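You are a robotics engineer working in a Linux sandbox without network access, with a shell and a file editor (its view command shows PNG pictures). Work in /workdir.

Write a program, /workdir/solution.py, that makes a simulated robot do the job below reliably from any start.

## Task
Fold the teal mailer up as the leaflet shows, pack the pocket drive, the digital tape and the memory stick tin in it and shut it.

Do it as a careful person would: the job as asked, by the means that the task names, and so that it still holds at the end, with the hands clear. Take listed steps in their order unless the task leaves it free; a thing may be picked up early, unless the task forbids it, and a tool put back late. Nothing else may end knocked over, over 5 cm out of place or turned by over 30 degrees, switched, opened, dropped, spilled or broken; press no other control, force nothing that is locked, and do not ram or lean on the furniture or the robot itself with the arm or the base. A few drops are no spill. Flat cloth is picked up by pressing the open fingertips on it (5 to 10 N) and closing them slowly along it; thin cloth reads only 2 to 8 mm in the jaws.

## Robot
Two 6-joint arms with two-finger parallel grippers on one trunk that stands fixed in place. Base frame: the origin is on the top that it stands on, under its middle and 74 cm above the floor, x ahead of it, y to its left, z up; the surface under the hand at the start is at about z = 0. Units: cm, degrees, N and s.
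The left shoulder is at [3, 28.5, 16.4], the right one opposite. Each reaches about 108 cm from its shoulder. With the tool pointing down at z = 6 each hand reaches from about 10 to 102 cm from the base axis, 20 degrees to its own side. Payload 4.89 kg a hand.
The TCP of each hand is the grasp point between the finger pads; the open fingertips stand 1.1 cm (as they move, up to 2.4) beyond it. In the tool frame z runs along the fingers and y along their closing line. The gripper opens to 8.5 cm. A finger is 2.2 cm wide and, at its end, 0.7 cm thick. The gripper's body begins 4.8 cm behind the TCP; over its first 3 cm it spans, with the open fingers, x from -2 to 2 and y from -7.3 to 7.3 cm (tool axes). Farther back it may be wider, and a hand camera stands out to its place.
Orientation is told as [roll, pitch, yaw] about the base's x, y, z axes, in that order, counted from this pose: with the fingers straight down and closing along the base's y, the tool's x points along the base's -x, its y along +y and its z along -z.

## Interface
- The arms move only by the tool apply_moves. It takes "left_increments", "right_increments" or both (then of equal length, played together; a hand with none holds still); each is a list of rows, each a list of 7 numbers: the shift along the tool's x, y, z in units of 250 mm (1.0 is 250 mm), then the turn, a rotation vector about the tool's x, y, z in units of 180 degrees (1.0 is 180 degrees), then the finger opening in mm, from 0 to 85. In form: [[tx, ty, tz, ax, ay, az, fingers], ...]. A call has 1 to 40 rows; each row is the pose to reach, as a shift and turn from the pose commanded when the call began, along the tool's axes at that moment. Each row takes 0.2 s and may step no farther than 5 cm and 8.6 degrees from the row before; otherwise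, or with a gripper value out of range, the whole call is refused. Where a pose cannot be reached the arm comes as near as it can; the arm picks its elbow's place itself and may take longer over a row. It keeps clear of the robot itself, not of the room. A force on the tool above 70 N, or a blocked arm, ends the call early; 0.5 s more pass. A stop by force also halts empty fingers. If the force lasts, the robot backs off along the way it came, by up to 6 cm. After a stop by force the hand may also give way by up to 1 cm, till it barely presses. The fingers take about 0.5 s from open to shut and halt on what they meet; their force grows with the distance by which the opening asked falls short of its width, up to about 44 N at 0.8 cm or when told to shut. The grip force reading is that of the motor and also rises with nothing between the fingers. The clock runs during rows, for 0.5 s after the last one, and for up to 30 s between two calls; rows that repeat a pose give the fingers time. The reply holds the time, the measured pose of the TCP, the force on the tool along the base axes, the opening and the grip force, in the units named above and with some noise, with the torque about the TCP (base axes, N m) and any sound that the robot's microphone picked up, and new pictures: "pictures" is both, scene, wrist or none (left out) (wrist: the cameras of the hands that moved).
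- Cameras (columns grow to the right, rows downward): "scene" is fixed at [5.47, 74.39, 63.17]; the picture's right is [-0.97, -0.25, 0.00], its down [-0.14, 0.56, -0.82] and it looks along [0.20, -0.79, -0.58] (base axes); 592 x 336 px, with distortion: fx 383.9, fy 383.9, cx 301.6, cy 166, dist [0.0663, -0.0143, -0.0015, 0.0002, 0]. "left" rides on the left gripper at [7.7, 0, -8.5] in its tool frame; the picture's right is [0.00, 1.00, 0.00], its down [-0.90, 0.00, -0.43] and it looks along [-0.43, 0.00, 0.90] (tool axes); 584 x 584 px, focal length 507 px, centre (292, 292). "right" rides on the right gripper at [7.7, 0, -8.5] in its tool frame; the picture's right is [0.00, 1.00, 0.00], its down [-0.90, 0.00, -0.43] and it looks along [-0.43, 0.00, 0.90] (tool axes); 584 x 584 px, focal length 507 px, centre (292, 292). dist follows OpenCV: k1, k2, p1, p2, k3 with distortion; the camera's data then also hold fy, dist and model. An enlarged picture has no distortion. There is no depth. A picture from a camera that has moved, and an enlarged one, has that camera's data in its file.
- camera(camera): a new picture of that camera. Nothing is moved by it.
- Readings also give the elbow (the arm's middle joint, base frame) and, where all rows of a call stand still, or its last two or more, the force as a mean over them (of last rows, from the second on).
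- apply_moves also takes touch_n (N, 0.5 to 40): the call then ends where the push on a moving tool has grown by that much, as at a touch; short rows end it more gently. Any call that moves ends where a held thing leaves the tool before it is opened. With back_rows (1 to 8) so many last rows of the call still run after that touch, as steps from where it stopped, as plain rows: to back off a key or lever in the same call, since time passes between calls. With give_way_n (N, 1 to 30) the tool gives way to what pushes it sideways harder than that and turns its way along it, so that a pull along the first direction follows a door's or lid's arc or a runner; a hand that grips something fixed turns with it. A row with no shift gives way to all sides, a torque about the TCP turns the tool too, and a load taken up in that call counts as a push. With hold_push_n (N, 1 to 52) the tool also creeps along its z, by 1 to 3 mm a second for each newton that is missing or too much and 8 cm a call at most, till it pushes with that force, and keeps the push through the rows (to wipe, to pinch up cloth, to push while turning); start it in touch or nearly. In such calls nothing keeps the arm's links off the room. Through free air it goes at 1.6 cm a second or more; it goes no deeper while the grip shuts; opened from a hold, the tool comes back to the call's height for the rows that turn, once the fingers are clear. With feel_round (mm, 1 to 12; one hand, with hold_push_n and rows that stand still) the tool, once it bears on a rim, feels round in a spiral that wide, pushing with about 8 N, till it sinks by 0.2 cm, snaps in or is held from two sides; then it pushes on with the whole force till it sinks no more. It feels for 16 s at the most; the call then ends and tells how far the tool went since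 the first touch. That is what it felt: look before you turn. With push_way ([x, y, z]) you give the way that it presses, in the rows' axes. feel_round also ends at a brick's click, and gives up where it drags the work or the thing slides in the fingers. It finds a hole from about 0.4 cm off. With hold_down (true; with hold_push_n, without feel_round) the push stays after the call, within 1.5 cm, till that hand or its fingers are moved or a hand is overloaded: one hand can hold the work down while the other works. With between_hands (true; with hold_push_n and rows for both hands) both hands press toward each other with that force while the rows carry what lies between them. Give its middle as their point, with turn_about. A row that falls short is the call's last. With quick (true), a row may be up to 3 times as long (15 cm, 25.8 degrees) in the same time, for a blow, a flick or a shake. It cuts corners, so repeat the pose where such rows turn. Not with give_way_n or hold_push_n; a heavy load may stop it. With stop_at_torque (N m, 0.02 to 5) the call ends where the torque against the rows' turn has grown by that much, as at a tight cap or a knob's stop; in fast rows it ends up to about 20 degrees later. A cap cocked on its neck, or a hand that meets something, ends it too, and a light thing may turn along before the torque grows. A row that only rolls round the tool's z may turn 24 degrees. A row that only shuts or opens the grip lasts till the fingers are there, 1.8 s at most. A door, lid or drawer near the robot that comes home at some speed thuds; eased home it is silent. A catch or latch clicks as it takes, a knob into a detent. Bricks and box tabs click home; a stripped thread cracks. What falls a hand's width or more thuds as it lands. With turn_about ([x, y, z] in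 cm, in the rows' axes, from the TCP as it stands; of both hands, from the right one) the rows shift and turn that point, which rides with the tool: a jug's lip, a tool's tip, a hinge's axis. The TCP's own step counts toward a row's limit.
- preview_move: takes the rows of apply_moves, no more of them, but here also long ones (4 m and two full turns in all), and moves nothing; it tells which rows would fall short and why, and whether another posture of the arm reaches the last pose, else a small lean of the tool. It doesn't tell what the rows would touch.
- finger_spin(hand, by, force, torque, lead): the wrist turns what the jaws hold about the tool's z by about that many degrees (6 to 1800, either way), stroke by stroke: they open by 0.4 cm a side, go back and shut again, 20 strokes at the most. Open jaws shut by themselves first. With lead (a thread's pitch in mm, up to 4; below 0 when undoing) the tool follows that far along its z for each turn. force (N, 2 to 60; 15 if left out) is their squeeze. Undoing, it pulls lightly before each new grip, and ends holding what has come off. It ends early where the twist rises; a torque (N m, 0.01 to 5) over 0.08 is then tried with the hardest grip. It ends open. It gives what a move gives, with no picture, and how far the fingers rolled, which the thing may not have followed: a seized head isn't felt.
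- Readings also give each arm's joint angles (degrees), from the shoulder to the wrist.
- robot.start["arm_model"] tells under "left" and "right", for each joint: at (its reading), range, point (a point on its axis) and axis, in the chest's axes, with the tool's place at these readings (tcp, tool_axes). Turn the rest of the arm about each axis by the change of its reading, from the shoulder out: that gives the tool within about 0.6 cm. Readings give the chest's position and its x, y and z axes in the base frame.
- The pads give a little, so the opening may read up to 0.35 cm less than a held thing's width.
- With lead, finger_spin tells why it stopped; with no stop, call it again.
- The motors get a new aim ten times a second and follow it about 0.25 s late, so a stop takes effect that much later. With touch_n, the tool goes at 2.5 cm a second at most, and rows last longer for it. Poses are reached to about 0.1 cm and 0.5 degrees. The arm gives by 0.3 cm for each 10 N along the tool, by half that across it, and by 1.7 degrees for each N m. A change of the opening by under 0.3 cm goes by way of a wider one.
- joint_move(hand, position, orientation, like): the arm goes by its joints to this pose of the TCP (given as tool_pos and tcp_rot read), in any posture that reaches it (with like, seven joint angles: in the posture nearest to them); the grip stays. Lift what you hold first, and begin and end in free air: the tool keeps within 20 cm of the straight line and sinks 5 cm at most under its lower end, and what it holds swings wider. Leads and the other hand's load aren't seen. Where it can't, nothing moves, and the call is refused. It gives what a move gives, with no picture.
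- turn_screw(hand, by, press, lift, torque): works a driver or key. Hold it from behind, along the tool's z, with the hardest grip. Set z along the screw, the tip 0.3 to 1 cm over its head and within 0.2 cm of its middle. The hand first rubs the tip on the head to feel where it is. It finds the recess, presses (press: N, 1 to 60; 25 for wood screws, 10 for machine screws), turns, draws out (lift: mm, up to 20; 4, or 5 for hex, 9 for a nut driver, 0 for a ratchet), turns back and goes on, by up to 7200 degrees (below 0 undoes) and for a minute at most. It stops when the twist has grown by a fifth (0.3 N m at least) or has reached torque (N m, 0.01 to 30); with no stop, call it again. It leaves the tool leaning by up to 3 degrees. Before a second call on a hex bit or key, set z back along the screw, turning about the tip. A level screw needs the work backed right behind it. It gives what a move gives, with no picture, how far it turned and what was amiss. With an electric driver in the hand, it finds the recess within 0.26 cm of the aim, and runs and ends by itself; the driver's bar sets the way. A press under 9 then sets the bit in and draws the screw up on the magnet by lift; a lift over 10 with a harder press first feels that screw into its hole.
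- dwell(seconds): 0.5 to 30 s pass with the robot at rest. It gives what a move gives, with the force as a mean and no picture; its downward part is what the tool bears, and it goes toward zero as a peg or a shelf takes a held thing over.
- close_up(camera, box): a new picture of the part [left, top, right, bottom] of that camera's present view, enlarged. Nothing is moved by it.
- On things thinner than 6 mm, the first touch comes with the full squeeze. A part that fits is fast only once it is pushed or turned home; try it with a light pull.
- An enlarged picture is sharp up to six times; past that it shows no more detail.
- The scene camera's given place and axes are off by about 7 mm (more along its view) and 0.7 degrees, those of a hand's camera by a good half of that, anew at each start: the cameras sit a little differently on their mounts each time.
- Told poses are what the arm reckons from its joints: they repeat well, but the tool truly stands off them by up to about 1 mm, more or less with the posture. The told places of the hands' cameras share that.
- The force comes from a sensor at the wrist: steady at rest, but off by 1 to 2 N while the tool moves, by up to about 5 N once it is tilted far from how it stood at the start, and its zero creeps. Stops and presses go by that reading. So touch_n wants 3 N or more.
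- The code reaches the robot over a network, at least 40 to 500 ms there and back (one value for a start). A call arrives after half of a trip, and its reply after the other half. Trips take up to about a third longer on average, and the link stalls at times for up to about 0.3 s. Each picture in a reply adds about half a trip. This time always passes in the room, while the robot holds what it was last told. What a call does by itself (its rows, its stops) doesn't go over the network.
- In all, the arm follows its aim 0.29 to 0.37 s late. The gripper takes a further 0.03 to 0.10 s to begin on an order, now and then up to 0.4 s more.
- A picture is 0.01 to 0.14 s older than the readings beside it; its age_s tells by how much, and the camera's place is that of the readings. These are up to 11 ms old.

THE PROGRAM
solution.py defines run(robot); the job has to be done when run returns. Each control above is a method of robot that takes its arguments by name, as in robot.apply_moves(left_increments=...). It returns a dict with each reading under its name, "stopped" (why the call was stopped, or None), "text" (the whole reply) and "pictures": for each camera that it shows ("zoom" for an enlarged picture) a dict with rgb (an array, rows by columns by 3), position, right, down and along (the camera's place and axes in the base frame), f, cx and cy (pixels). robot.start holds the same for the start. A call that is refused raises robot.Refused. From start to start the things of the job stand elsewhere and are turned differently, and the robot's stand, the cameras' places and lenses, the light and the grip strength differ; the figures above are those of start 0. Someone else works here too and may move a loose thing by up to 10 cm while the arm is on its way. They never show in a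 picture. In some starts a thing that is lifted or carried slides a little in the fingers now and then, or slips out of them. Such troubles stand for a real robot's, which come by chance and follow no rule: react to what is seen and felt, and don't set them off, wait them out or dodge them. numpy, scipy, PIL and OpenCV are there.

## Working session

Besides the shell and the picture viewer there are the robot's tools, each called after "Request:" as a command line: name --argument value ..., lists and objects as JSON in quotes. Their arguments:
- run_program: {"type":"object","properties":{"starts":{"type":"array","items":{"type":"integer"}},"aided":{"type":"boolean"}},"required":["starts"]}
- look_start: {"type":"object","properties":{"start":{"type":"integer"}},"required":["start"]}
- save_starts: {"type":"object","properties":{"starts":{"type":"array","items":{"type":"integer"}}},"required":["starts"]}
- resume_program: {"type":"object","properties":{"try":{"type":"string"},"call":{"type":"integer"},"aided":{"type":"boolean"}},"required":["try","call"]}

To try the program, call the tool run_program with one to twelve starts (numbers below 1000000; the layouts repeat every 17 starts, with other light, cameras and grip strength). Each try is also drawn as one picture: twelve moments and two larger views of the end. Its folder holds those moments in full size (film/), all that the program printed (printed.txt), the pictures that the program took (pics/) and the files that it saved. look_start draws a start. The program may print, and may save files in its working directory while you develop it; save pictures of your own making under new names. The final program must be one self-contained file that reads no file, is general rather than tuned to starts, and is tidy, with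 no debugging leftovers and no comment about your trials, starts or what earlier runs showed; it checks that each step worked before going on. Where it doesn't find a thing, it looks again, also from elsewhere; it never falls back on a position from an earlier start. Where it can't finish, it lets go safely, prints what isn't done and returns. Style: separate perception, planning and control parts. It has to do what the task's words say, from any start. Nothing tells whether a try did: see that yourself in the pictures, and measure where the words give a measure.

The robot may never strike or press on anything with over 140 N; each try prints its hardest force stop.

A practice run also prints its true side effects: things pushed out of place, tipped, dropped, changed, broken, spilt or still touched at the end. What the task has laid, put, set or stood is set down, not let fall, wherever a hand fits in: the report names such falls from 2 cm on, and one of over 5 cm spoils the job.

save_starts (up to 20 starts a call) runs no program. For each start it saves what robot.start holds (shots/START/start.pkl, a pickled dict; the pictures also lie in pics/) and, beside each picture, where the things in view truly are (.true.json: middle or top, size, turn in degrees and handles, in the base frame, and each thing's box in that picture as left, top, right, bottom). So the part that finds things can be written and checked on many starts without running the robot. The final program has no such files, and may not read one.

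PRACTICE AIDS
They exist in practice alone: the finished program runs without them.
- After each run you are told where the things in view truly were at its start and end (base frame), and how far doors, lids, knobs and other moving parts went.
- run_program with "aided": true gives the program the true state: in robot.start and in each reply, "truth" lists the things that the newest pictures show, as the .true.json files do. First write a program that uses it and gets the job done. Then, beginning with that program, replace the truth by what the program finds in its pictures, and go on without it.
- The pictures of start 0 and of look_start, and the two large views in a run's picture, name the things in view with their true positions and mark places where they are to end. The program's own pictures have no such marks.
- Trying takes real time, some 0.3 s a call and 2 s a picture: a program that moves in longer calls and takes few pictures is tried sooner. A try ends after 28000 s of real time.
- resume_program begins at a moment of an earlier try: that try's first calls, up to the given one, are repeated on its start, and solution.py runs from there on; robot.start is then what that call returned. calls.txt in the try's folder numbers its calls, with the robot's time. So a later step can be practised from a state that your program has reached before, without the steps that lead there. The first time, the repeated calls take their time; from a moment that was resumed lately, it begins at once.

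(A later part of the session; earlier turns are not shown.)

```bash
cd /workdir && cat src/10_model.py
```

```text
"""Fold the teal mailer, pack the drive, the tape and the tin in it, and shut it.

Parts: model (card and hand geometry), perception, planning, control, and the job's steps.
Lengths are in cm and angles in degrees. The mailer's own axes are u (along its walls,
to the right), v (from the front wall toward the lid) and z, from the middle of its floor.
"""
import collections
import contextlib
import itertools

import cv2
import numpy as np
from scipy import ndimage, optimize, sparse
from scipy.sparse import csgraph
from scipy.spatial.transform import Rotation

# ======================================================================================
# Model
# ======================================================================================

UP = np.array([0.0, 0.0, 1.0])
HANDS = ('left', 'right')
OTHER = {'left': 'right', 'right': 'left'}
SIGN = {'left': -1, 'right': 1}

# The robot.
SHOULDER = {'left': np.array([6.0, 42.0, 16.4]), 'right': np.array([6.0, -42.0, 16.4])}
UPPER_ARM, FOREARM, WRIST_OFFSET, HAND_LENGTH = 42.5, 39.2, 13.4, 26.6
POST = np.array([(0, 0, 2, 4.4), (0, 0, 6, 4.4), (4.6, 0, 11.5, 3.3), (0, 0, 11.5, 3.5), (-5, 0, 11.5, 3.5),
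                 (-1, 0, 16, 2.5), (-2, 0, 20, 2.5), (-4, 0, 25, 3), (-6, 0, 30, 3)], float)
ARM_FEET = np.array([(*SHOULDER[hand][:2], z, 7.6) for hand in HANDS for z in (0, 8, 16)])
TRUNK = np.vstack([POST, ARM_FEET])   # balls: x, y, z, radius
SHOULDER_SWEEPS = np.array([(*SHOULDER[hand], 21.6) for hand in HANDS])
MIDDLE_YAW = {'left': -40, 'right': 40}
TIP = 2.4                    # shut fingertips beyond the TCP
FINGER_HALF_WIDTH = 1.1
PAD = 0.65                   # thickness of a finger's end

# The blank.
CARD = 0.3
FLOOR_U, FLOOR_V = 9.82, 6.15
WALL, WALL_TOP, INNER_WALL, LID, TUCK = 7.1, 0.71, 6.82, 11.97, 6.48
EAR_U, WING_U = 9.5, 8.67

# What goes in, from the bottom of the stack up: length, width, thickness.
ITEMS = {'pocket drive': (10.5, 5.5, 1.6), 'digital tape': (8.0, 5.8, 1.6), 'memory stick tin': (9.5, 4.5, 1.7)}
LABEL_SHARE = (0.705, 0.555)
TRAY_FLOOR = 0.5


class Failure(Exception):
    """A step could not be done."""


def stack_level(name):
    """The height of an item's underside in the box."""
    return CARD + sum(size[2] for size in list(ITEMS.values())[:list(ITEMS).index(name)])


def turn(axis, degrees):
    return Rotation.from_rotvec(np.asarray(axis, float) * np.radians(degrees)).as_matrix()


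def heading(degrees):
    return np.array([np.cos(np.radians(degrees)), np.sin(np.radians(degrees))])


def bearing(vector):
    return np.degrees(np.arctan2(vector[1], vector[0]))


def wrap(degrees, about=0.0):
    return (degrees - about + 180.0) % 360.0 - 180.0 + about


def rectangle(u0, u1, v0, v1):
    return [(u0, v0), (u1, v0), (u1, v1), (u0, v1)]


def make_panels():
    """Each panel's parent, outward direction, crease distance and convex outline when flat."""
    top, lid_end = FLOOR_V + WALL, FLOOR_V + WALL + LID
    tuck = [(8.25, lid_end), (8.25, 29.7), (7.7, 31.1), (6.3, lid_end + TUCK)]
    panels = {
        'floor': (None, (0, 0), 0, rectangle(-FLOOR_U, FLOOR_U, -FLOOR_V, FLOOR_V)),
        'front': ('floor', (0, -1), FLOOR_V, rectangle(-EAR_U, EAR_U, -top, -FLOOR_V)),
        'back': ('floor', (0, 1), FLOOR_V, rectangle(-EAR_U, EAR_U, FLOOR_V, top)),
        'lid': ('back', (0, 1), top, rectangle(-WING_U, WING_U, top, lid_end)),
        'tuck': ('lid', (0, 1), lid_end, tuck + [(-u, v) for u, v in tuck[::-1]]),
    }
    ear = np.array([(EAR_U, 6.45), (15.05, 6.45), (15.05, 11.5), (12.3, 13.0), (EAR_U, 13.0)])
    wing = np.array([(WING_U, 13.5), (11.5, 14.8), (13.3, 16.5), (14.85, 18.7), (14.85, 22.4), (WING_U, 24.6)])
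    a, b, c, d = np.cumsum([FLOOR_U, WALL, WALL_TOP, INNER_WALL])
    for side, s in SIGN.items():
        out = (s, 0)
        panels[side + ' front ear'] = ('front', out, EAR_U, ear * (s, -1))
        panels[side + ' back ear'] = ('back', out, EAR_U, ear * (s, 1))
        panels[side + ' wing'] = ('lid', out, WING_U, wing * (s, 1))
        panels[side + ' outer'] = ('floor', out, a, rectangle(s * a, s * b, -6.2, 6.2))
        panels[side + ' top'] = (side + ' outer', out, b, rectangle(s * b, s * c, -5.85, 5.85))
        panels[side + ' inner'] = (side + ' top', out, c, [(s * c, -5.85), (s * d, -5.6), (s * d, 5.6), (s * c, 5.85)])
    return {name: (parent, np.array([*out, 0.0]), crease, np.array([(u, v, CARD / 2) for u, v in outline]))
            for name, (parent, out, crease, outline) in panels.items()}


PANELS = make_panels()


def panel_placements(folds):
    """Rotation and shift of each panel in the mailer's axes, for the given crease angles."""
    placed = {'floor': (np.eye(3), np.zeros(3))}
    for name, (parent, out, crease, _) in PANELS.items():
        if parent:
            rot, shift = placed[parent]
            fold = turn((out[1], -out[0], 0), folds.get(name, 0.0))
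            pivot = out * crease + UP * CARD / 2
            placed[name] = (rot @ fold, shift + rot @ (pivot - fold @ pivot))
    return placed


def attitude(yaw, lean):
    """The axes of a thing that is turned by `yaw`, and whose top then leans by a level vector of degrees."""
    return turn((-lean[1], lean[0], 0), 1.0) @ turn(UP, yaw)


class Frame:
    """The place of a thing's underside, its turn and its lean."""

    def __init__(self, x, y, yaw, z=0.0, lean=(0, 0)):
        self.origin = np.array([x, y, z], float)
        self.xy, self.yaw, self.z, self.lean = self.origin[:2], float(yaw), float(z), np.array(lean, float)
        self.rot = attitude(yaw, lean)

    def to_base(self, points):
        return np.asarray(points, float) @ self.rot.T + self.origin

    def from_base(self, points):
        return (np.asarray(points, float) - self.origin) @ self.rot

    def shifted(self, u=0.0, v=0.0, z=0.0, turned=0.0):
        x, y, z = self.to_base((u, v, z))
        return Frame(x, y, self.yaw + turned, z, self.lean)

    def same_way_round(self, other):
        return self.shifted(turned=180 * round((other.yaw - self.yaw) / 180))

    def direction(self, uv):
        return self.rot[:2, :2] @ np.asarray(uv, float)


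BASE = Frame(0, 0, 0)


def finger_length(opening):
    """How far the fingertips stand beyond the TCP at an opening in mm."""
    return TIP - 5.715 * (0.9954 - np.sqrt(1 - (opening / 114.3 - 0.096) ** 2))


class Pose:
    """A hand's waypoint: where its shut fingertips are, its yaw, the lean of its wrist away
    from over them (a level vector, in degrees), its opening (mm) and the speed to get there."""

    def __init__(self, tip, yaw, lean=(0, 0), grip=0.0, speed=22.0):
        self.tip = np.array(tip, float)
        self.yaw = float(yaw)
        self.lean = np.array(lean, float)
        self.grip = float(grip)
        self.speed = speed

    @classmethod
    def from_reading(cls, position, rpy, yaw_near):
        rot = Rotation.from_euler('xyz', rpy, degrees=True).as_matrix()
        axis = rot[:, 2]
        lean = axis[:2] / max(np.hypot(*axis[:2]), 1e-9) * np.degrees(np.arccos(min(1.0, axis[2])))
        yaw = bearing((turn((lean[1], -lean[0], 0), 1.0) @ rot)[:, 0])
        return cls(np.array(position) - TIP * axis, wrap(yaw, yaw_near), lean)

    @property
    def rot(self):
        return attitude(self.yaw, self.lean) * [-1.0, 1.0, -1.0]

    @property
    def tcp(self):
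        return self.tip - TIP * self.rot[:, 2]

    def but(self, shift=(0, 0, 0), z=None, **changes):
        values = {'tip': self.tip + shift, 'yaw': self.yaw, 'lean': self.lean, 'grip': self.grip, **changes}
        pose = Pose(**values)
        if z is not None:
            pose.tip[2] = z
        return pose

    def toward(self, goal, part):
        return Pose(self.tip + part * (goal.tip - self.tip), self.yaw + part * (goal.yaw - self.yaw),
                    self.lean + part * (goal.lean - self.lean), goal.grip)


def hand_pose(hand, frame, point, camera, lean=(0, 0), grip=0.0, speed=22.0, contact=(0, 0, 0)):
    """The pose that brings the tool's point `contact` (tool axes, from the shut fingertips) to
    `point`, with the hand's camera on the side `camera`. All directions are in `frame`."""
    yaw = wrap(bearing(-frame.direction(camera)), MIDDLE_YAW[hand])
    pose = Pose(frame.to_base(point), yaw, frame.lean + frame.direction(lean), grip, speed)
    pose.tip = pose.tip - pose.rot @ contact
    return pose


def lookout(hand, xy):
    """Where a hand's fingertips stand while its camera watches a mailer at xy (one place or many)."""
    x, y = np.maximum(xy[..., 0], 26), np.clip(xy[..., 1], -8, 8)
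    return np.stack(np.broadcast_arrays(x, y - 20 * SIGN[hand], 42.0), -1)


def watching(hand, xy):
    return Pose(lookout(hand, xy), 90 * SIGN[hand], grip=85)


def on_panel(name, u, v, folds, outside=CARD / 2):
    """Where the blank's point (u, v) on that panel's outer face is, once it is folded so."""
    rot, shift = panel_placements(folds)[name]
    return rot @ [u, v, CARD / 2 - outside] + shift


WRIST_BALL = 13


def arm_balls(hand, tips, rots, grips):
    """Balls round a hand and its arm for a row of poses, and the angles of its first and last joints."""
    s, count = SIGN[hand], len(tips)
    half, short = np.asarray(grips) / 20, TIP - finger_length(np.asarray(grips))
    fingers = [(0, side * (half + y), short + h, r) for side in (-1, 1)
               for y, h, r in ((0.3, 1.0, 1.3), (0.6, 3.0, 1.5), (1.7, 5.0, 1.9))]
    body = [(0, -4.5 - half / 5, 9.5, 2), (0, 4.5 + half / 5, 9.5, 2), (0, 0, 9.5, 3), (8, 0, 12.4, 2.6),
            (-3.8, 0, 12.5, 2), (0, 0, 14, 4), (0, 0, 20, 4), (0, 0, HAND_LENGTH, 4.5)]
    local = np.array([np.broadcast_arrays(*ball, half)[:4] for ball in fingers + body]).transpose(2, 0, 1)
    centres = tips[:, None] + np.einsum('nij,nkj->nki', rots, local[..., :3] * (1, 1, -1))
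    wrist = centres[:, -1] - SHOULDER[hand]
    spread = np.maximum(np.hypot(wrist[:, 0], wrist[:, 1]), WRIST_OFFSET)
    swing = np.arctan2(wrist[:, 1], wrist[:, 0]) - s * np.arcsin(WRIST_OFFSET / spread)
    across = np.stack([-np.sin(swing), np.cos(swing), np.zeros(count)], 1)
    ahead = np.cross(rots[:, :, 2], across)
    ahead /= np.linalg.norm(ahead, axis=1, keepdims=True)
    knuckle = wrist - 10 * ahead
    cuff = knuckle - s * WRIST_OFFSET * across
    span = np.linalg.norm(cuff, axis=1, keepdims=True)
    along = (span ** 2 + UPPER_ARM ** 2 - FOREARM ** 2) / (2 * span)
    elbow = (along * cuff + np.sqrt(np.maximum(UPPER_ARM ** 2 - along ** 2, 0)) * np.cross(cuff, across)) / span
    arm = np.stack([knuckle, (knuckle + cuff) / 2] + [cuff + part * (elbow - cuff) for part in (0, 0.2, 0.4, 0.6, 0.8, 1)]
                   + [s * 15 * across + part * elbow for part in (1, 0.75, 0.5, 0.25, 0)] + [s * 8 * across], 1)
    radii = np.broadcast_to(np.repeat([5.0, 6.5], [8, 6])[:, None], (count, 14, 1))
    balls = np.concatenate([np.concatenate([centres, local[..., 3:]], 2), np.concatenate([arm + SHOULDER[hand], radii], 2)], 1)
    roll = np.arctan2(np.sum(rots[:, :, 1] * ahead, 1), -np.sum(rots[:, :, 0] * ahead, 1))
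    return balls, np.degrees(swing), np.degrees(roll)
```

```bash
cd /workdir && cat src/20_perception.py
```

```text
# ======================================================================================
# Perception
# ======================================================================================

LIKELY_ITEM = 0.37           # the least score of a match that counts as an item


class View:
    """A picture of a hand's camera. `mount` is how far that camera sits off its told place
    (turn and shift in its own axes); `blockers` are balls round the robot's own parts."""

    def __init__(self, picture, hand, mount, blockers):
        self.hand, self.mount = hand, mount
        self.told_axes = np.array([picture['right'], picture['down'], picture['along']], float).T
        self.told_place = np.array(picture['position'], float)
        self.focal, self.centre = picture['f'], np.array([picture['cx'], picture['cy']]) - 0.5
        self.rgb = cv2.GaussianBlur(np.asarray(picture['rgb'], np.float32), (0, 0), 0.8)
        red, green, blue = cv2.split(self.rgb + 4)
        self.teal = (green > 1.3 * red) & (green > 0.92 * blue)
        self.patches = ndimage.label(self.teal)[0]
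        self.greenness = green - red
        hidden = np.zeros(red.shape, np.uint8)
        depths = (blockers[:, :3] - self.place) @ self.axes[:, 2]
        for ball, depth in zip(blockers, depths):
            if depth > 1.5 * ball[3]:
                fill(hidden, self.project(ball[:3] + 1.15 * ball[3] * BALL_SKIN))
        self.seen = (hidden == 0) | self.teal

    @property
    def axes(self):
        return self.told_axes @ turn(self.mount[:3], 1.0)

    @property
    def place(self):
        return self.told_place + self.told_axes @ self.mount[3:]

    def project(self, points):
        local = (points - self.place) @ self.axes
        return self.centre + self.focal * local[..., :2] / np.maximum(local[..., 2:], 1.0)


BALL_SKIN = np.array([d / np.linalg.norm(d) for d in itertools.product((-1, 0, 1), repeat=3) if any(d)])


def fill(mask, pixels, value=1):
    corners = np.round(np.clip(pixels, -2e4, 2e4) * 16).astype(np.int32)
    cv2.fillConvexPoly(mask, cv2.convexHull(corners), value, shift=4)


def sample(image, pixels):
    """The image's values at these pixels; 0 outside it."""
    return ndimage.map_coordinates(np.asarray(image, np.float32), [pixels[..., 1], pixels[..., 0]], order=1)


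def from_above(view, image, grid):
    """The image as it would lie on the points of `grid`."""
    return cv2.remap(np.asarray(image, np.float32), view.project(grid).astype(np.float32), None, cv2.INTER_LINEAR)


def rim_samples():
    """Points along each panel's rim when flat: the panel's number, the point, the way out."""
    rows = []
    for number, (_, _, _, outline) in enumerate(PANELS.values()):
        for a, b in zip(outline, np.roll(outline, -1, 0)):
            length = np.linalg.norm(b - a)
            out = np.cross(b - a, UP) / length
            out *= np.sign(out @ (a - outline.mean(0)))
            count = int(length / 0.8)
            rows += [(number, *(a + (b - a) * (k + 1) / (count + 1)), *out) for k in range(count)]
    rows = np.array(rows)
    return rows[:, 0].astype(int), rows[:, 1:4], rows[:, 4:]


RIM_PANEL, RIM_POINT, RIM_OUT = rim_samples()


class Mailer:
    """Where the mailer lies and how its creases stand."""

    def __init__(self, frame, folds, placed=None):
        self.frame, self.folds, self.placed = frame, dict(folds), placed or panel_placements(folds)
        self.rots = frame.rot @ np.array([self.placed[name][0] for name in PANELS])
        self.shifts = frame.to_base([self.placed[name][1] for name in PANELS])

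    def moved(self, frame):
        return Mailer(frame, self.folds, self.placed)

    def place(self, panels, points):
        return np.einsum('nij,nj->ni', self.rots[panels], points) + self.shifts[panels]

    def facing(self, view):
        """For each panel, the step from its middle layer to the face that the view sees."""
        return np.sign(np.sum((view.place - self.shifts) * self.rots[:, :, 2], 1))[:, None] * UP * CARD / 2

    def silhouette(self, view, step=1):
        mask = np.zeros(view.teal[::step, ::step].shape, np.uint8)
        corners = [(outline + face) @ rot.T + shift
                   for (*_, outline), face, rot, shift in zip(PANELS.values(), self.facing(view), self.rots, self.shifts)]
        pixels = view.project(np.vstack(corners)) / step
        for polygon in np.split(pixels, np.cumsum([len(c) for c in corners])[:-1]):
            fill(mask, polygon)
        return mask > 0


def overlap(mailer, views, step=4):
    """How well the model's silhouettes match the teal patches that they touch, from 0 to 1."""
    both = either = 0
    for view in views:
        model, patches = mailer.silhouette(view, step) & view.seen[::step, ::step], view.patches[::step, ::step]
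        sizes = np.bincount(patches.ravel())
        covered = np.bincount(patches[model], minlength=len(sizes))
        both, either = both + covered[1:].sum(), either + covered[0] + sizes[1:][covered[1:] > 0].sum()
    return both / max(either, 1)


def match_edges(mailer, view, reach):
    """Pairs points of the model's silhouette with the nearest teal edge within `reach` cm.
    Also tells which of the silhouette's points have one."""
    points = RIM_POINT + mailer.facing(view)[RIM_PANEL]
    world = mailer.place(RIM_PANEL, points)
    pixels = view.project(world)
    along = view.project(mailer.place(RIM_PANEL, points + 0.1 * np.cross(RIM_OUT, UP))) - pixels
    outward = view.project(mailer.place(RIM_PANEL, points + 0.1 * RIM_OUT)) - pixels
    normals = along[:, ::-1] * (1, -1) / np.maximum(np.linalg.norm(along, axis=1, keepdims=True), 1e-9)
    normals *= np.where(np.sum(normals * outward, 1, keepdims=True) < 0, -1, 1)
    scale = view.focal / np.linalg.norm(world - view.place, axis=1, keepdims=True)
    open_ground = view.seen & ~mailer.silhouette(view)
    rim = np.all([sample(open_ground, pixels + normals * np.maximum(2.5, way * scale)) > 0.9 for way in (0.2, 0.7)], 0)
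    ways = np.linspace(-reach, reach, 41)
    lines = pixels[:, None] + ways[:, None] * (normals * scale)[:, None]
    inner, outer = lines - 1.5 * normals[:, None], lines + 1.5 * normals[:, None]
    crossing = (sample(view.teal, 2 * inner - lines) > 0.5) & (sample(view.seen & ~view.teal, 2 * outer - lines) > 0.5)
    drop = np.maximum(sample(view.greenness, inner) - sample(view.greenness, outer), 0) * crossing
    best = np.argmax(drop * (1 - 0.5 * np.abs(ways) / reach), 1)
    found = rim & (drop.max(1) > 0)
    targets = lines[np.arange(len(lines)), best]
    return RIM_PANEL[found], points[found], targets[found], (normals / scale)[found], found[rim]


def agreement(mailer, views):
    """The share of the model's silhouettes that runs along teal edges."""
    found = np.concatenate([match_edges(mailer, view, 0.4)[-1] for view in views])
    return found.sum() / max(len(found), 1)


def refine(mailer, views, loose=None, calibrate=False, reaches=(1.6, 0.8, 0.4)):
    """Fits the mailer's place to the edges of its silhouettes, with the creases in `loose`
    ({name: likely error}) and, if asked, the mounts of the cameras."""
    loose = loose or {}
    mounts = list({view.hand: view.mount for view in views}.values()) if calibrate else []
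    prior = np.r_[mailer.frame.xy, mailer.frame.yaw, [mailer.folds.get(name, 0.0) for name in loose], np.zeros(6 * len(mounts))]
    spread = np.r_[5, 5, 10, list(loose.values()), [0.4, 0.4, 0.4, 0.4, 0.4, 0.7] * len(mounts)]
    values = np.concatenate([prior[:3 + len(loose)], *mounts])

    def build(values):
        for mount, error in zip(mounts, values[3 + len(loose):].reshape(-1, 6)):
            mount[:] = error
        return Mailer(Frame(*values[:3]), {**mailer.folds, **dict(zip(loose, values[3:]))})

    def misfit(values, pairs):
        model = build(values)
        gaps = [np.sum((view.project(model.place(panels, points)) - targets) * normals, 1)
                for view, (panels, points, targets, normals, _) in zip(views, pairs)]
        gaps = np.concatenate(gaps) / 0.08
        return np.r_[0.4 * np.sign(gaps) * np.sqrt(np.log1p(gaps ** 2)), (values - prior) / spread]

    for reach in reaches:
        pairs = [match_edges(build(values), view, reach) for view in views]
        values = optimize.least_squares(misfit, values, args=(pairs,), x_scale=spread, max_nfev=12).x
    return build(values)


def search_mailer(views, folds):
    """The mailer's rough place, wherever it lies in the pictures; None if there is no teal."""
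    view = max(views, key=lambda view: view.teal.sum())
    if not view.teal.any():
        return None
    row, column = ndimage.center_of_mass(view.patches == np.argmax(np.bincount(view.patches[view.teal])))
    ray = view.axes @ [*(([column, row] - view.centre) / view.focal), 1.0]
    middle = (view.place - ray * view.place[2] / ray[2])[:2]
    shape = Mailer(BASE, folds)

    def climb(place, stride):
        score = overlap(shape.moved(Frame(*place)), views, 8)
        while True:
            tries = [place + sign * step for step in np.diag([1, 1, 3]) * stride for sign in (-1, 1)]
            scores = [overlap(shape.moved(Frame(*tried)), views, 8) for tried in tries]
            if max(scores) <= score:
                return score, place
            score, place = max(scores), tries[np.argmax(scores)]

    found = [(0, np.array([*(middle - 4 * heading(yaw + 90)), yaw])) for yaw in range(0, 360, 30)]
    for stride, keep in ((4, 5), (2, 2), (0.7, 1)):
        found = sorted((climb(place, stride) for _, place in found), key=lambda result: -result[0])[:keep]
    return shape.moved(Frame(*found[0][1]))


def track_mailer(views, mailer, expected):
    """Fits the mailer near its last place, or failing that anywhere, with its folds somewhere on their way to `expected`."""
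    shapes = [{**mailer.folds, **{name: part * fold + (1 - part) * mailer.folds.get(name, 0) for name, fold in expected.items()}}
              for part in np.linspace(1, 0, 9 if expected else 1)]
    loose = dict.fromkeys(shapes[0], 10)

    def settle(frame):
        likeliest = max(shapes, key=lambda folds: overlap(Mailer(frame, folds), views) - 0.004 * shapes.index(folds))
        fit = refine(Mailer(frame, likeliest), views, loose)
        return agreement(fit, views), fit

    fits = [settle(mailer.frame)]
    for folds in shapes[::8]:
        rough = fits[-1][0] < 0.75 and search_mailer(views, folds)
        if rough:
            fits.append(settle(rough.frame))
    return max(fits, key=lambda fit: fit[0])[1]


def flap_fold(mailer, views, name):
    """A standing flap's fold, told by the thin brown line of its cut upper edge."""
    on_flap = RIM_PANEL == list(PANELS).index(name)
    panels, points, outs = RIM_PANEL[on_flap], RIM_POINT[on_flap], RIM_OUT[on_flap]
    lines = [cv2.GaussianBlur(cv2.morphologyEx(-view.greenness / view.rgb.mean(), cv2.MORPH_TOPHAT, np.ones((9, 9))), (0, 0), 2)
             for view in views]

    def clearness(fold):
        model = Mailer(mailer.frame, {**mailer.folds, name: fold})
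        rim = model.place(panels, points)
        upper = rim[(model.place(panels, points + outs) - rim)[:, 2] > 0.3]
        return np.mean([np.median(sample(image, view.project(upper))) for image, view in zip(lines, views)]) if len(upper) else 0

    return max(range(-40, 141, 3), key=clearness)


def search_item(view, name, frames, span, cell):
    """The best match for an item's outline and label within `span` of any of these frames: its score and frame."""
    length, width, thickness = ITEMS[name]
    ticks = np.arange(-span - length / 2 - 0.5, span + length / 2 + 0.5, cell)
    grid = np.stack([*np.meshgrid(ticks, ticks), np.full((len(ticks),) * 2, thickness)], -1)
    red, green, blue = cv2.split(view.rgb + 4)
    is_blue, is_red = (blue > 1.4 * red) & ~view.teal, red / green > 1.25 * np.maximum(green / blue, 1) ** 1.5
    colour = {'pocket drive': is_blue * 2.2 - 0.8, 'digital tape': is_red * 2.2 - 0.8}.get(name, -2.0 * (is_blue | is_red))
    layers = np.dstack([np.log(view.rgb + 12), colour, -2.0 * view.teal]).astype(np.float32)
    layers[[0, -1]] = layers[:, [0, -1]] = np.nan
    best = (-np.inf, None)
    for frame in frames:
        above = from_above(view, layers, frame.to_base(grid))
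        smooth = cv2.GaussianBlur(above[..., :3], (0, 0), 0.1 / cell)
        slopes = [np.nan_to_num(np.abs(np.gradient(smooth, cell, axis=axis)).sum(2)) for axis in (1, 0)]
        score = np.where(np.abs(grid[..., :2]).max(2) > span, -9.0, 0.0)
        for layer, share in ((3, (1, 1)), (4, LABEL_SHARE)):
            size = np.array([width * share[1], length * share[0]]) / cell
            score += np.minimum(cv2.blur(np.nan_to_num(above[..., layer]), [round(side) for side in size]), 0)
            for k in (0, 1):
                edge = np.maximum(slopes[k] - slopes[1 - k], 0)
                side = ndimage.uniform_filter1d(edge / (edge + 1.5), round(size[1 - k]), axis=k)
                score += (np.roll(side, round(size[k] / 2), 1 - k) + np.roll(side, -round(size[k] / 2), 1 - k)) / 8
        if score.max() > best[0]:
            best = (score.max(), frame.shifted(*grid.reshape(-1, 3)[score.argmax(), :2]))
    return best


def find_item(views, name, floor, middle, span):
    """The frame of an item (v along its length) that lies at the height `floor` within `span` of `middle`, or None."""
    frames = [Frame(*middle, yaw, floor) for yaw in range(0, 180, 6)]
    _, frame, view = max([(*search_item(view, name, frames, span, 0.25), view) for view in views], key=lambda fit: fit[0])
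    score, frame = search_item(view, name, [frame.shifted(turned=turned) for turned in range(-4, 5)], 1, 0.06)
    return frame if score > LIKELY_ITEM else None


def label_rim(view, name, frame, reach):
    """For each side of an item's label: two of its points, the line on which the picture shows them, and its normal."""
    length, width, thickness = ITEMS[name]
    half = np.array([width * LABEL_SHARE[1], length * LABEL_SHARE[0], 0]) / 2
    tones, parts, ways = np.log(view.rgb[..., 1] + 12), np.linspace(0, 1, 24), np.linspace(-reach, reach, 21)
    shifts = ways[:, None, None] * (1 - parts) + ways[:, None] * parts
    for out in np.array([(1, 0, 0), (-1, 0, 0), (0, 1, 0), (0, -1, 0)]):
        points = half * (out + np.outer(1.6 * parts - 0.8, np.cross(out, UP))) + thickness * UP
        lines = points + shifts.reshape(-1, len(parts), 1) * out
        inner, outer = (view.project(frame.to_base(lines + step * out)) for step in (-0.08, 0.08))
        best = np.argmax(np.quantile(sample(tones, inner) - sample(tones, outer), 0.3, 1)), [0, -1]
        normal = np.subtract(*outer[best])[::-1] * (1, -1)
        yield points[[0, -1]], (inner[best] + outer[best]) / 2, normal / np.linalg.norm(normal)


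def fit_label(view, name, frame):
    """Fits an item's place, height and lean to the rim of its label."""
    prior = values = np.array([*frame.xy, frame.yaw, frame.z, 0, 0])
    spread = np.array([3, 3, 10, 0.7, 5, 5])

    def misfit(values, sides):
        frame = Frame(*values[:4], values[4:])
        gaps = np.concatenate([(view.project(frame.to_base(points)) - pixels) @ normal for points, pixels, normal in sides])
        return np.r_[2 * np.sign(gaps) * np.sqrt(np.log1p(gaps ** 2)), (values - prior) / spread]

    for reach in (0.6, 0.3):
        sides = list(label_rim(view, name, Frame(*values[:4], values[4:]), reach))
        values = optimize.least_squares(misfit, values, args=(sides,), x_scale=spread).x
    return Frame(*values[:4], values[4:])


def measure_item(view, name, guess):
    """The frame of an item that is close to the camera and near to `guess`, or None."""
    fits = []
    for rise in (-0.8, 0, 0.8):
        frames = [Frame(*guess.xy, guess.yaw + turned, guess.z + rise) for turned in range(-9, 10, 3)]
        level = search_item(view, name, frames, 3, 0.15)[1]
        fits += [level, fit_label(view, name, level)]
    score, frame = search_item(view, name, fits, 0.1, 0.06)
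    return frame if score > LIKELY_ITEM else None


class Table:
    """A map of the table: where it is bare, where it ends, and how high things on it may be."""
    CELL = 0.5
    LEVELS = (0, 2.5, 6.5, 11, 18, 27)
    CORNER = np.array([-25.0, -70.0])
    GRID = np.stack(np.meshgrid(np.arange(-25, 90, CELL), np.arange(-70, 70, CELL), [0.0], indexing='ij'), -1)[:, :, 0]

    def __init__(self, views, mailer, items):
        bare = np.any([from_above(view, self._bare(view, mailer), self.GRID) > 0.5 for view in views], 0)
        top = np.zeros(bare.shape, np.uint8)
        fill(top, np.argwhere(bare)[:, ::-1])
        from_feet, from_post = self._distance_from(ARM_FEET), self._distance_from(POST)
        things = ndimage.binary_opening((top > 0) & ~bare & (from_feet > 2) & (from_post > 2), iterations=5)
        things = ndimage.binary_dilation(things, iterations=4, mask=~bare)
        things = things[tuple(ndimage.distance_transform_edt(top == 0, return_indices=True)[1])]
        heights = things * np.maximum(1.7 * self._distance(~things), 6.5)
        for item in items:
            heights[things & np.all(np.abs(item.from_base(self.GRID)[..., :2]) < (8, 11), axis=2)] = 2.5
        self.flat_room = np.minimum(self._distance(things) - 0.5, from_feet)
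        self.low_room = np.minimum(self.flat_room, self._distance_from(POST[:1]))
        self.support = self._distance(top == 0)
        self.room_below = np.dstack([self._distance(heights > level) for level in self.LEVELS[:-1]])

    @staticmethod
    def _bare(view, mailer):
        """The smooth, evenly coloured ground round the mailer, and the mailer itself."""
        card = mailer.silhouette(view)
        ring = ndimage.binary_dilation(card, iterations=20) & ~ndimage.binary_dilation(card, iterations=8) & view.seen
        if not ring.any():
            return card
        tones = np.log(cv2.GaussianBlur(view.rgb, (0, 0), 1.3) + 12)
        tint = np.diff(tones, axis=2)
        plain = view.seen & (np.hypot(*np.gradient(tones.mean(2))) < 0.02)
        plain &= np.abs(tint - np.median(tint[ring], 0)).sum(2) < 0.13
        patches, _ = ndimage.label(ndimage.binary_erosion(plain, iterations=3, border_value=1))
        borders = np.bincount(patches[ring], minlength=patches.max() + 1)
        return ndimage.binary_dilation(card | (patches > 0) & (borders[patches] > 0.06 * ring.sum()), iterations=6)

    def _distance(self, mask):
        if not mask.any():
            return np.full(mask.shape, 99.0)
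        return self.CELL * (ndimage.distance_transform_edt(~mask) - ndimage.distance_transform_edt(mask))

    def _distance_from(self, balls):
        return np.min(np.linalg.norm(self.GRID[:, :, None, :2] - balls[:, :2], axis=3) - balls[:, 3], 2)

    def read(self, layer, points):
        cells = np.clip(np.round((points[..., :2] - self.CORNER) / self.CELL).astype(int), 0, np.array(layer.shape[:2]) - 1)
        return layer[cells[..., 0], cells[..., 1]]
```

```bash
cd /workdir && cat src/30_planning.py src/40_control.py
```

```text
# ======================================================================================
# Planning
# ======================================================================================

LEAST_ROOM, ENOUGH_ROOM, AMPLE_ROOM = -0.3, 0.3, 2.0
NOMINAL = Frame(0, 0, -90)


class Rehearsal:
    """Stands in for the hands, and only notes the poses that a step takes them through."""

    def __init__(self, step, folds, variant):
        self.aim, self.moments, self.clicks = {}, [], 1
        step(self, Mailer(NOMINAL, folds), *variant)

    def move(self, paths, **_):
        marks = lambda pose: np.array([pose.tip, pose.tip + pose.rot @ (8, 0, -HAND_LENGTH)])
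        for hand, path in paths.items():
            for pose in path:
                self.aim[hand], other = pose, self.aim.get(OTHER[hand])
                if not any(h == hand and o is other and np.abs(marks(p) - marks(pose)).max() < 1.2 for h, p, o in self.moments):
                    self.moments.append((hand, pose, other))

    def knead(self, hand, waypoints):
        self.move({hand: waypoints})

    def at(self, hand):
        return self.aim[hand]

    def ignore(self, *_):
        return 1

    travel = move
    confirm = expect = feel = force = grip = loaded = press_down = wait = width = ignore


def carried(points, places):
    """Points given about the nominal frame, for the mailer at each of the places (x, y, yaw)."""
    turned = np.exp(1j * np.radians(places[:, 2:] - NOMINAL.yaw)) * (points[:, 0] + 1j * points[:, 1])
    return np.stack(np.broadcast_arrays(turned.real + places[:, :1], turned.imag + places[:, 1:2], points[:, 2]), -1)


def gap(first, second):
    """The least distance between two sets of balls, for each row of sets."""
    a, b = first[..., :3], second[..., :3]
    squares = np.sum(a * a, -1)[..., None] + np.sum(b * b, -1)[..., None, :] - 2 * a @ np.swapaxes(b, -1, -2)
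    return (np.sqrt(np.abs(squares)) - first[..., 3:] - second[..., None, :, 3]).min((-1, -2), initial=99)


def as_balls(points):
    return np.concatenate([points, np.zeros(points.shape[:-1] + (1,))], -1)


def card_points(folds):
    return Mailer(NOMINAL, folds).place(RIM_PANEL, RIM_POINT)


def thinned(points):
    """The outermost point in each cube of 4 cm."""
    points = points[np.argsort(-np.linalg.norm(points[:, :2], axis=1))]
    return points[np.unique(np.floor(points / 4), axis=0, return_index=True)[1]]


def carried_arm(hand, pose, places):
    rots = Rotation.from_rotvec(np.radians(places[:, 2:] - NOMINAL.yaw) * UP).as_matrix() @ pose.rot
    return arm_balls(hand, carried(pose.tip[None], places)[:, 0], rots, np.full(len(places), pose.grip))


def watching_arm(hand, places):
    pose = watching(hand, BASE.xy)
    return arm_balls(hand, lookout(hand, places), np.tile(pose.rot, (len(places), 1, 1)), np.full(len(places), pose.grip))


def wrist_room(places, hand, pose):
    """How far the wrist is from being too near to its shoulder, or too far from it."""
    wrist = carried(pose.tip[None] - HAND_LENGTH * pose.rot[:, 2], places)[:, 0] - SHOULDER[hand]
    reach = np.linalg.norm(wrist, axis=1)
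    return np.min([reach - 28.5, 80 - reach, np.linalg.norm(wrist[:, :2], axis=1) - 19,
                   (175 - np.abs(wrap(pose.yaw + places[:, 2] - NOMINAL.yaw - MIDDLE_YAW[hand]))) / 4], 0)


def arm_room(table, places, hand, pose):
    """The balls round an arm, and how much room it has to its own limits and to all that stands fast."""
    balls, swing, roll = carried_arm(hand, pose, places)
    yaw = wrap(pose.yaw + places[:, 2] - NOMINAL.yaw, MIDDLE_YAW[hand])
    lower = balls[:, :WRIST_BALL + 2]
    away = np.hypot(np.maximum(table.read(table.room_below, lower), 0), np.maximum(lower[..., 2:3] - table.LEVELS[1:], 0))
    rooms = [wrist_room(places, hand, pose), (168 - np.abs(wrap(roll, swing - yaw))) / 4, gap(lower, ARM_FEET),
             gap(balls, POST), (away - lower[..., 3:]).min((1, 2))]
    if pose.tip[2] < 0.7:
        rooms.append(table.read(table.support, balls[:, 0]) - 2)
    return balls, np.min(rooms, 0)


def arms_gap(first, second):
    wary = np.outer(np.arange(first.shape[1]) >= WRIST_BALL, (0, 0, 0, 1.4))
    return gap(first + wary, second + wary)


def hand_room(table, places, hand, pose, other=None, card=np.zeros((0, 3))):
    """How much room an arm has, also to the standing card and to the other arm."""
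    balls, room = arm_room(table, places, hand, pose)
    other_arm = carried_arm(OTHER[hand], other, places) if other else watching_arm(OTHER[hand], places)
    return np.min([room, gap(balls[:, WRIST_BALL + 1:], as_balls(carried(card, places))),
                   arms_gap(balls, other_arm[0]) + (1 if other else 0)], 0)


def card_room(table, places, shapes):
    """How much room the card has while it goes through these sets of folds. What stays flat
    slides under the post's foot, and what stays low passes under the shoulders."""
    points = np.array([card_points(folds) for folds in shapes])
    rooms = [table.read(table.support, places) - 9,
             gap(as_balls(carried(thinned(points[points[..., 2] > 8]), places)), np.vstack([POST, SHOULDER_SWEEPS]))]
    for room, height in ((table.flat_room, -1), (table.low_room, 0.5)):
        footprint = points[:, points[..., 2].max(0) > height].reshape(-1, 3) * (1, 1, 0)
        rooms.append(table.read(room, carried(thinned(footprint), places)).min(1, initial=99))
    return np.min(rooms, 0)


def carry_ends(places, hand, item):
    """The place of an item where it lies, and where it comes beside the mailer."""
    beside = carried(NOMINAL.to_base([(SIGN[hand] * ENTRY_U, ENTRY_V, 0)]), places)[:, 0, :2]
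    first, last = (wrap(yaw, MIDDLE_YAW[hand] - 90) for yaw in (item.yaw, places[:, 2]))
    return np.array([[*item.xy, first]]), np.c_[beside, last]


def carry_room(table, places, folds, part, hand, name, item):
    """The room of an arm at that part of its way from an item to the mailer."""
    start, beside = carry_ends(places, hand, item)
    pose = item_hold(hand, NOMINAL, name, CARRY_HEIGHT)
    stops = start + part * (beside - start)
    balls, room = arm_room(table, stops, hand, pose)
    card = card_points(folds)
    tall = as_balls(carried(thinned(card[card[:, 2] > 9]), places))
    rooms = [room, arms_gap(balls, watching_arm(OTHER[hand], places)[0]), gap(balls, tall) - 1,
             gap(as_balls(carried(CARRY_HEIGHT * UP[None], stops)), tall) - 7]
    if part == 0:
        pose = item_hold(hand, NOMINAL, name, 1)
        rooms += [wrist_room(start, hand, pose) + 3.3, gap(carried_arm(hand, pose, start)[0], as_balls(carried(thinned(card), places))) - 1]
    return np.min(np.broadcast_arrays(*rooms), 0)


def step_room(table, places, stage, variant, shapes):
    """The least room that the card and the arms have through a whole step, for each place."""
    card, moments = card_points(shapes[0]), Rehearsal(stage.step, shapes[0], variant).moments
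    card = thinned(card[card[:, 2] > 18])
    tests = [lambda some, moment=moment: wrist_room(some, *moment[:2]) for moment in moments]
    tests.append(lambda some: card_room(table, some, shapes))
    if stage.step is stack_item and variant[-1]:
        tests += [lambda some, part=part: carry_room(table, some, shapes[0], part, *variant) for part in np.linspace(0, 1, 9)]
    tests += [lambda some, moment=moment: hand_room(table, some, *moment, card)
              for first in range(7) for moment in moments[::-1][first::7]]
    room = np.full(len(places), 99.0)
    for test in tests:
        alive = np.flatnonzero(room > LEAST_ROOM)
        if len(alive):
            room[alive] = np.minimum(room[alive], test(places[alive]))
    return room


def stage_rooms(table, places, stage, before):
    """The room for each variant of a stage (rows) at each place (columns)."""
    shapes = [before] + [{**before, **stage.folds, **folds} for folds in ({}, *stage.on_the_way)]
    return np.array([step_room(table, places, stage, variant, shapes) for variant in stage.variants])


def room_in_place(table, mailer, stage):
    return stage_rooms(table, np.array([[*mailer.frame.xy, mailer.frame.yaw]]), stage, mailer.folds)[:, 0]


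def next_stop(frame, route, stride=5.0):
    """The farthest place along the route that the card can be taken to in one stroke."""
    marks = np.array([(8, 16, 0), (-8, 16, 0), (0, -3, 0)])
    ways = np.array([np.linalg.norm(place.to_base(marks) - frame.to_base(marks), axis=1).max() for place in route])
    number = np.flatnonzero(ways <= ways.min() + stride)[-1]
    part, place = stride / max(ways[number], stride), route[number]
    return Frame(*(frame.xy + part * (place.xy - frame.xy)), frame.yaw + part * wrap(place.yaw - frame.yaw))


class Roadmap:
    """The cheapest ways to slide the mailer from where it is to each place of a grid."""
    STRIDE = np.array([1.5, 1.5, 6.0])
    TICKS = (np.arange(10, 52, 1.5), np.arange(-27, 28, 1.5), np.arange(0, 360, 6.0))
    PLACES = np.stack(np.meshgrid(*TICKS, indexing='ij'), -1).reshape(-1, 3)

    def __init__(self, frame, tolls):
        self.start = np.array([*frame.xy, frame.yaw])
        numbers = np.arange(len(self.PLACES)).reshape([len(ticks) for ticks in self.TICKS])
        steps = [step for step in itertools.product((-1, 0, 1), repeat=3) if step > (0, 0, 0)]
        tails = np.tile(numbers[1:-1, 1:-1].ravel(), len(steps))
        heads = np.concatenate([np.roll(numbers, step, (0, 1, 2))[1:-1, 1:-1].ravel() for step in steps])
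        lengths = np.repeat(np.linalg.norm(np.array(steps) * (1.5, 1.5, 2), axis=1), len(tails) // len(steps))
        graph = sparse.csr_matrix((lengths * (tolls[tails] + tolls[heads]) / 2, (tails, heads)), shape=(numbers.size,) * 2)
        origin = np.argmin(np.abs(wrap(self.PLACES - self.start) / self.STRIDE).sum(1))
        self.costs, self.parents = csgraph.dijkstra(graph, False, origin, return_predecessors=True)

    def route(self, goal):
        numbers = [goal]
        while self.parents[numbers[0]] >= 0:
            numbers.insert(0, self.parents[numbers[0]])
        places = np.vstack([self.start, self.PLACES[numbers]])
        places[:, 2] = np.degrees(np.unwrap(np.radians(places[:, 2])))
        return [Frame(*place) for place in (*ndimage.gaussian_filter1d(places, 1.0, axis=0, mode='nearest'), places[-1])]


def plan_move(table, mailer, stage, later):
    """The hand and the route that bring the mailer to where a stage can be done, and if possible
    the later ones too. The hand is None while there is no wall to hold."""
    folds, places = mailer.folds, Roadmap.PLACES
    sliding = card_room(table, places, [folds])
    goals = np.flatnonzero(sliding > 0)
    rooms = stage_rooms(table, places[goals], stage, folds)
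    roomy = rooms.max(0) > ENOUGH_ROOM
    if not roomy.any():
        raise Failure('there is no room on the table for it')
    goals, rooms = goals[roomy], rooms[:, roomy]
    penalties = 15 * np.maximum(AMPLE_ROOM - rooms.max(0), 0) ** 2 + 0.25 * np.abs(wrap(places[goals, 2] - NOMINAL.yaw))
    hands = HANDS if folds.get('front', 0) > 60 else [None]
    lasting, reached = np.arange(len(goals)), {**folds, **stage.folds}
    for following in later if hands[0] else ():
        lasting = lasting[stage_rooms(table, places[goals[lasting]], following, reached).max(0) > 0.8]
        penalties[lasting] -= 40
        reached.update(following.folds)
    options, passable = [], sliding > -3
    for hand in hands:
        tolls = np.where(passable, 1 + 3 * np.maximum(AMPLE_ROOM - sliding, 0) ** 2, 1e4)
        if hand:
            tolls[passable] += 30 * np.maximum(1 - hand_room(table, places[passable], hand, handle(hand, NOMINAL)), 0) ** 2
        roadmap = Roadmap(mailer.frame, tolls)
        totals = roadmap.costs[goals] + penalties
        best = np.argmin(totals)
        options.append((totals[best], hand, roadmap.route(goals[best])))
    return min(options, key=lambda option: option[0])[1:]


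def lies_in_box(frame, item):
    return np.all(np.abs(frame.from_base(item.origin)[:2]) < (FLOOR_U - 2, FLOOR_V - 2))


def needs_reseating(frame, item, name):
    """Whether an item in the box lies in the way of the tuck, and the fingers can get round it."""
    length, width, _ = ITEMS[name]
    corners = frame.from_base(item.to_base([(u, v, 0) for u, v in rectangle(-width / 2, width / 2, -length / 2, length / 2)]))
    return corners[:, 1].min() < 2.5 * CARD - FLOOR_V and np.abs(corners[:, 0]).max() < 5


def carry_route(frame, item, hand):
    """An item's frames on its way from where it lies to over the box."""
    start, beside = carry_ends(np.array([[*frame.xy, frame.yaw]]), hand, item)
    count = int(np.abs((beside - start) / (3, 3, 7.5)).max()) + 2
    return [Frame(*place) for place in np.linspace(start[0], beside[0], count)] + [frame]


# ======================================================================================
# Control
# ======================================================================================

ROW_SECONDS = 0.2
CEILING = 30.0                              # fingertips pass over everything at this height
ARM_GIVE = np.array([0.015, 0.015, 0.03])   # cm for each newton, along the tool's axes


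class Hands:
    """Moves the two hands through waypoints and keeps their latest readings."""

    def __init__(self, robot):
        self.robot = robot
        self.reply = robot.start
        self.aim = {}
        self.unsure = dict.fromkeys(HANDS, False)
        self.clicks = 0
        self.working = HANDS[0]
        self.confirm = lambda hand: None
        for hand in HANDS:
            joints = self.reply[hand + '_joint angles']
            self.aim[hand] = Pose((0, 0, 0), SIGN[hand] * (joints[0] - joints[6]), grip=min(85, self.width(hand) * 10))
            self.aim[hand] = self.at(hand)

    def at(self, hand):
        pose = Pose.from_reading(self.reply[hand + '_tool_pos'], self.reply[hand + '_tcp_rot'], self.aim[hand].yaw)
        return pose.but(grip=self.aim[hand].grip)

    def force(self, hand):
        return np.array(self.reply[hand + '_contact_force'])

    def loaded(self, hand, unloaded):
        return np.linalg.norm(self.force(hand) - unloaded) > 3.5

    def width(self, hand):
        return self.reply[hand + '_grip_width']

    @staticmethod
    def _row_count(start, goal):
        angle = np.degrees(Rotation.from_matrix(start.rot.T @ start.toward(goal, 0.1).rot).magnitude()) * 10
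        way = np.linalg.norm(goal.tip - start.tip)
        return int(np.ceil(max(1, angle / 7.8, way / (goal.speed * ROW_SECONDS) - 1e-6)))

    def _rows(self, paths):
        rows = {hand: [] for hand in paths}
        for hand, path in paths.items():
            for start, goal in zip([self.aim[hand]] + path, path):
                count = self._row_count(start, goal)
                rows[hand] += [start.toward(goal, (k + 1) / count) for k in range(count)]
        length = max(map(len, rows.values()))
        return {hand: poses + poses[-1:] * (length - len(poses)) for hand, poses in rows.items()}

    def _increments(self, hand, poses):
        rot, tcp = self.aim[hand].rot, self.aim[hand].tcp
        return [[*((pose.tcp - tcp) @ rot / 25).tolist(),
                 *(Rotation.from_matrix(rot.T @ pose.rot).as_rotvec() / np.pi).tolist(), pose.grip] for pose in poses]

    def _note_aim(self, hand, last, pressed):
        """Keeps track of the pose that the robot counts its next rows from."""
        force, pose = self.force(hand), self.at(hand)
        if pressed or self.unsure[hand]:
            self.aim[hand] = last.but(tip=pose.tip - pose.rot @ (ARM_GIVE * (force @ pose.rot)))
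            self.unsure[hand] = np.linalg.norm(force) > 2.5
        else:
            self.aim[hand] = last

    def aim_where_they_are(self):
        self.aim = {hand: self.at(hand) for hand in HANDS}

    def _play(self, rows, **options):
        increments = {hand + '_increments': self._increments(hand, poses) for hand, poses in rows.items()}
        try:
            self.reply = self.robot.apply_moves(**increments, **options)
        except self.robot.Refused as refusal:
            raise Failure(f'the robot refused a move ({refusal})') from refusal
        for hand, poses in rows.items():
            self._note_aim(hand, poses[-1], 'hold_push_n' in options)
            self.working = hand
        stopped, short = self.reply['stopped'], 'out of reach' in self.reply['text']
        self.clicks += self.reply['text'].count('click')
        if stopped or short:
            self.aim_where_they_are()
        self.expect(not short, 'a hand could not get where it had to go')
        self.expect('passed its limit' not in (stopped or ''), 'a hand met something hard')
        return stopped

    def move(self, paths, **options):
        """Runs {hand: [waypoints]}; returns why the robot stopped early, or None."""
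        rows = self._rows(paths)
        for first in range(0, len(next(iter(rows.values()))), 40):
            if self._play({hand: poses[first:first + 40] for hand, poses in rows.items()}, **options):
                return self.reply['stopped']
        return None

    def travel(self, paths):
        """Like move, but goes to each first waypoint over the top of everything."""
        over = lambda pose: pose.but(z=max(pose.tip[2], CEILING))
        return self.move({hand: [over(self.aim[hand]), over(path[0])] + path for hand, path in paths.items()})

    def knead(self, hand, waypoints):
        """Runs waypoints with card sliding between the jaws, which the robot may take for a lost hold."""
        for pose in waypoints:
            for _ in range(3):
                if not self.move({hand: [pose]}):
                    break

    def wait(self, seconds):
        self.reply = self.robot.dwell(seconds=seconds)

    def feel(self, hand, shift, speed, newtons):
        """Creeps along `shift` until something is touched; tells whether it was."""
        return bool(self.move({hand: [self.aim[hand].but(shift, speed=speed)]}, touch_n=newtons))

    def press_down(self, hand, newtons, rows=6):
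        """Bears down from just above the card, and goes on doing so till the hand is moved."""
        pose = self.aim[hand]
        self.move({hand: [pose] * rows}, hold_push_n=newtons, hold_down=True, push_way=(-UP @ pose.rot).tolist())

    def grip(self, hand, opening):
        self.move({hand: [self.aim[hand].but(grip=opening)]})
        return self.width(hand)

    @staticmethod
    def expect(condition, trouble):
        if not condition:
            raise Failure(trouble)

    def picture(self, hand):
        return self.robot.camera(camera=hand)['pictures'][hand]
```

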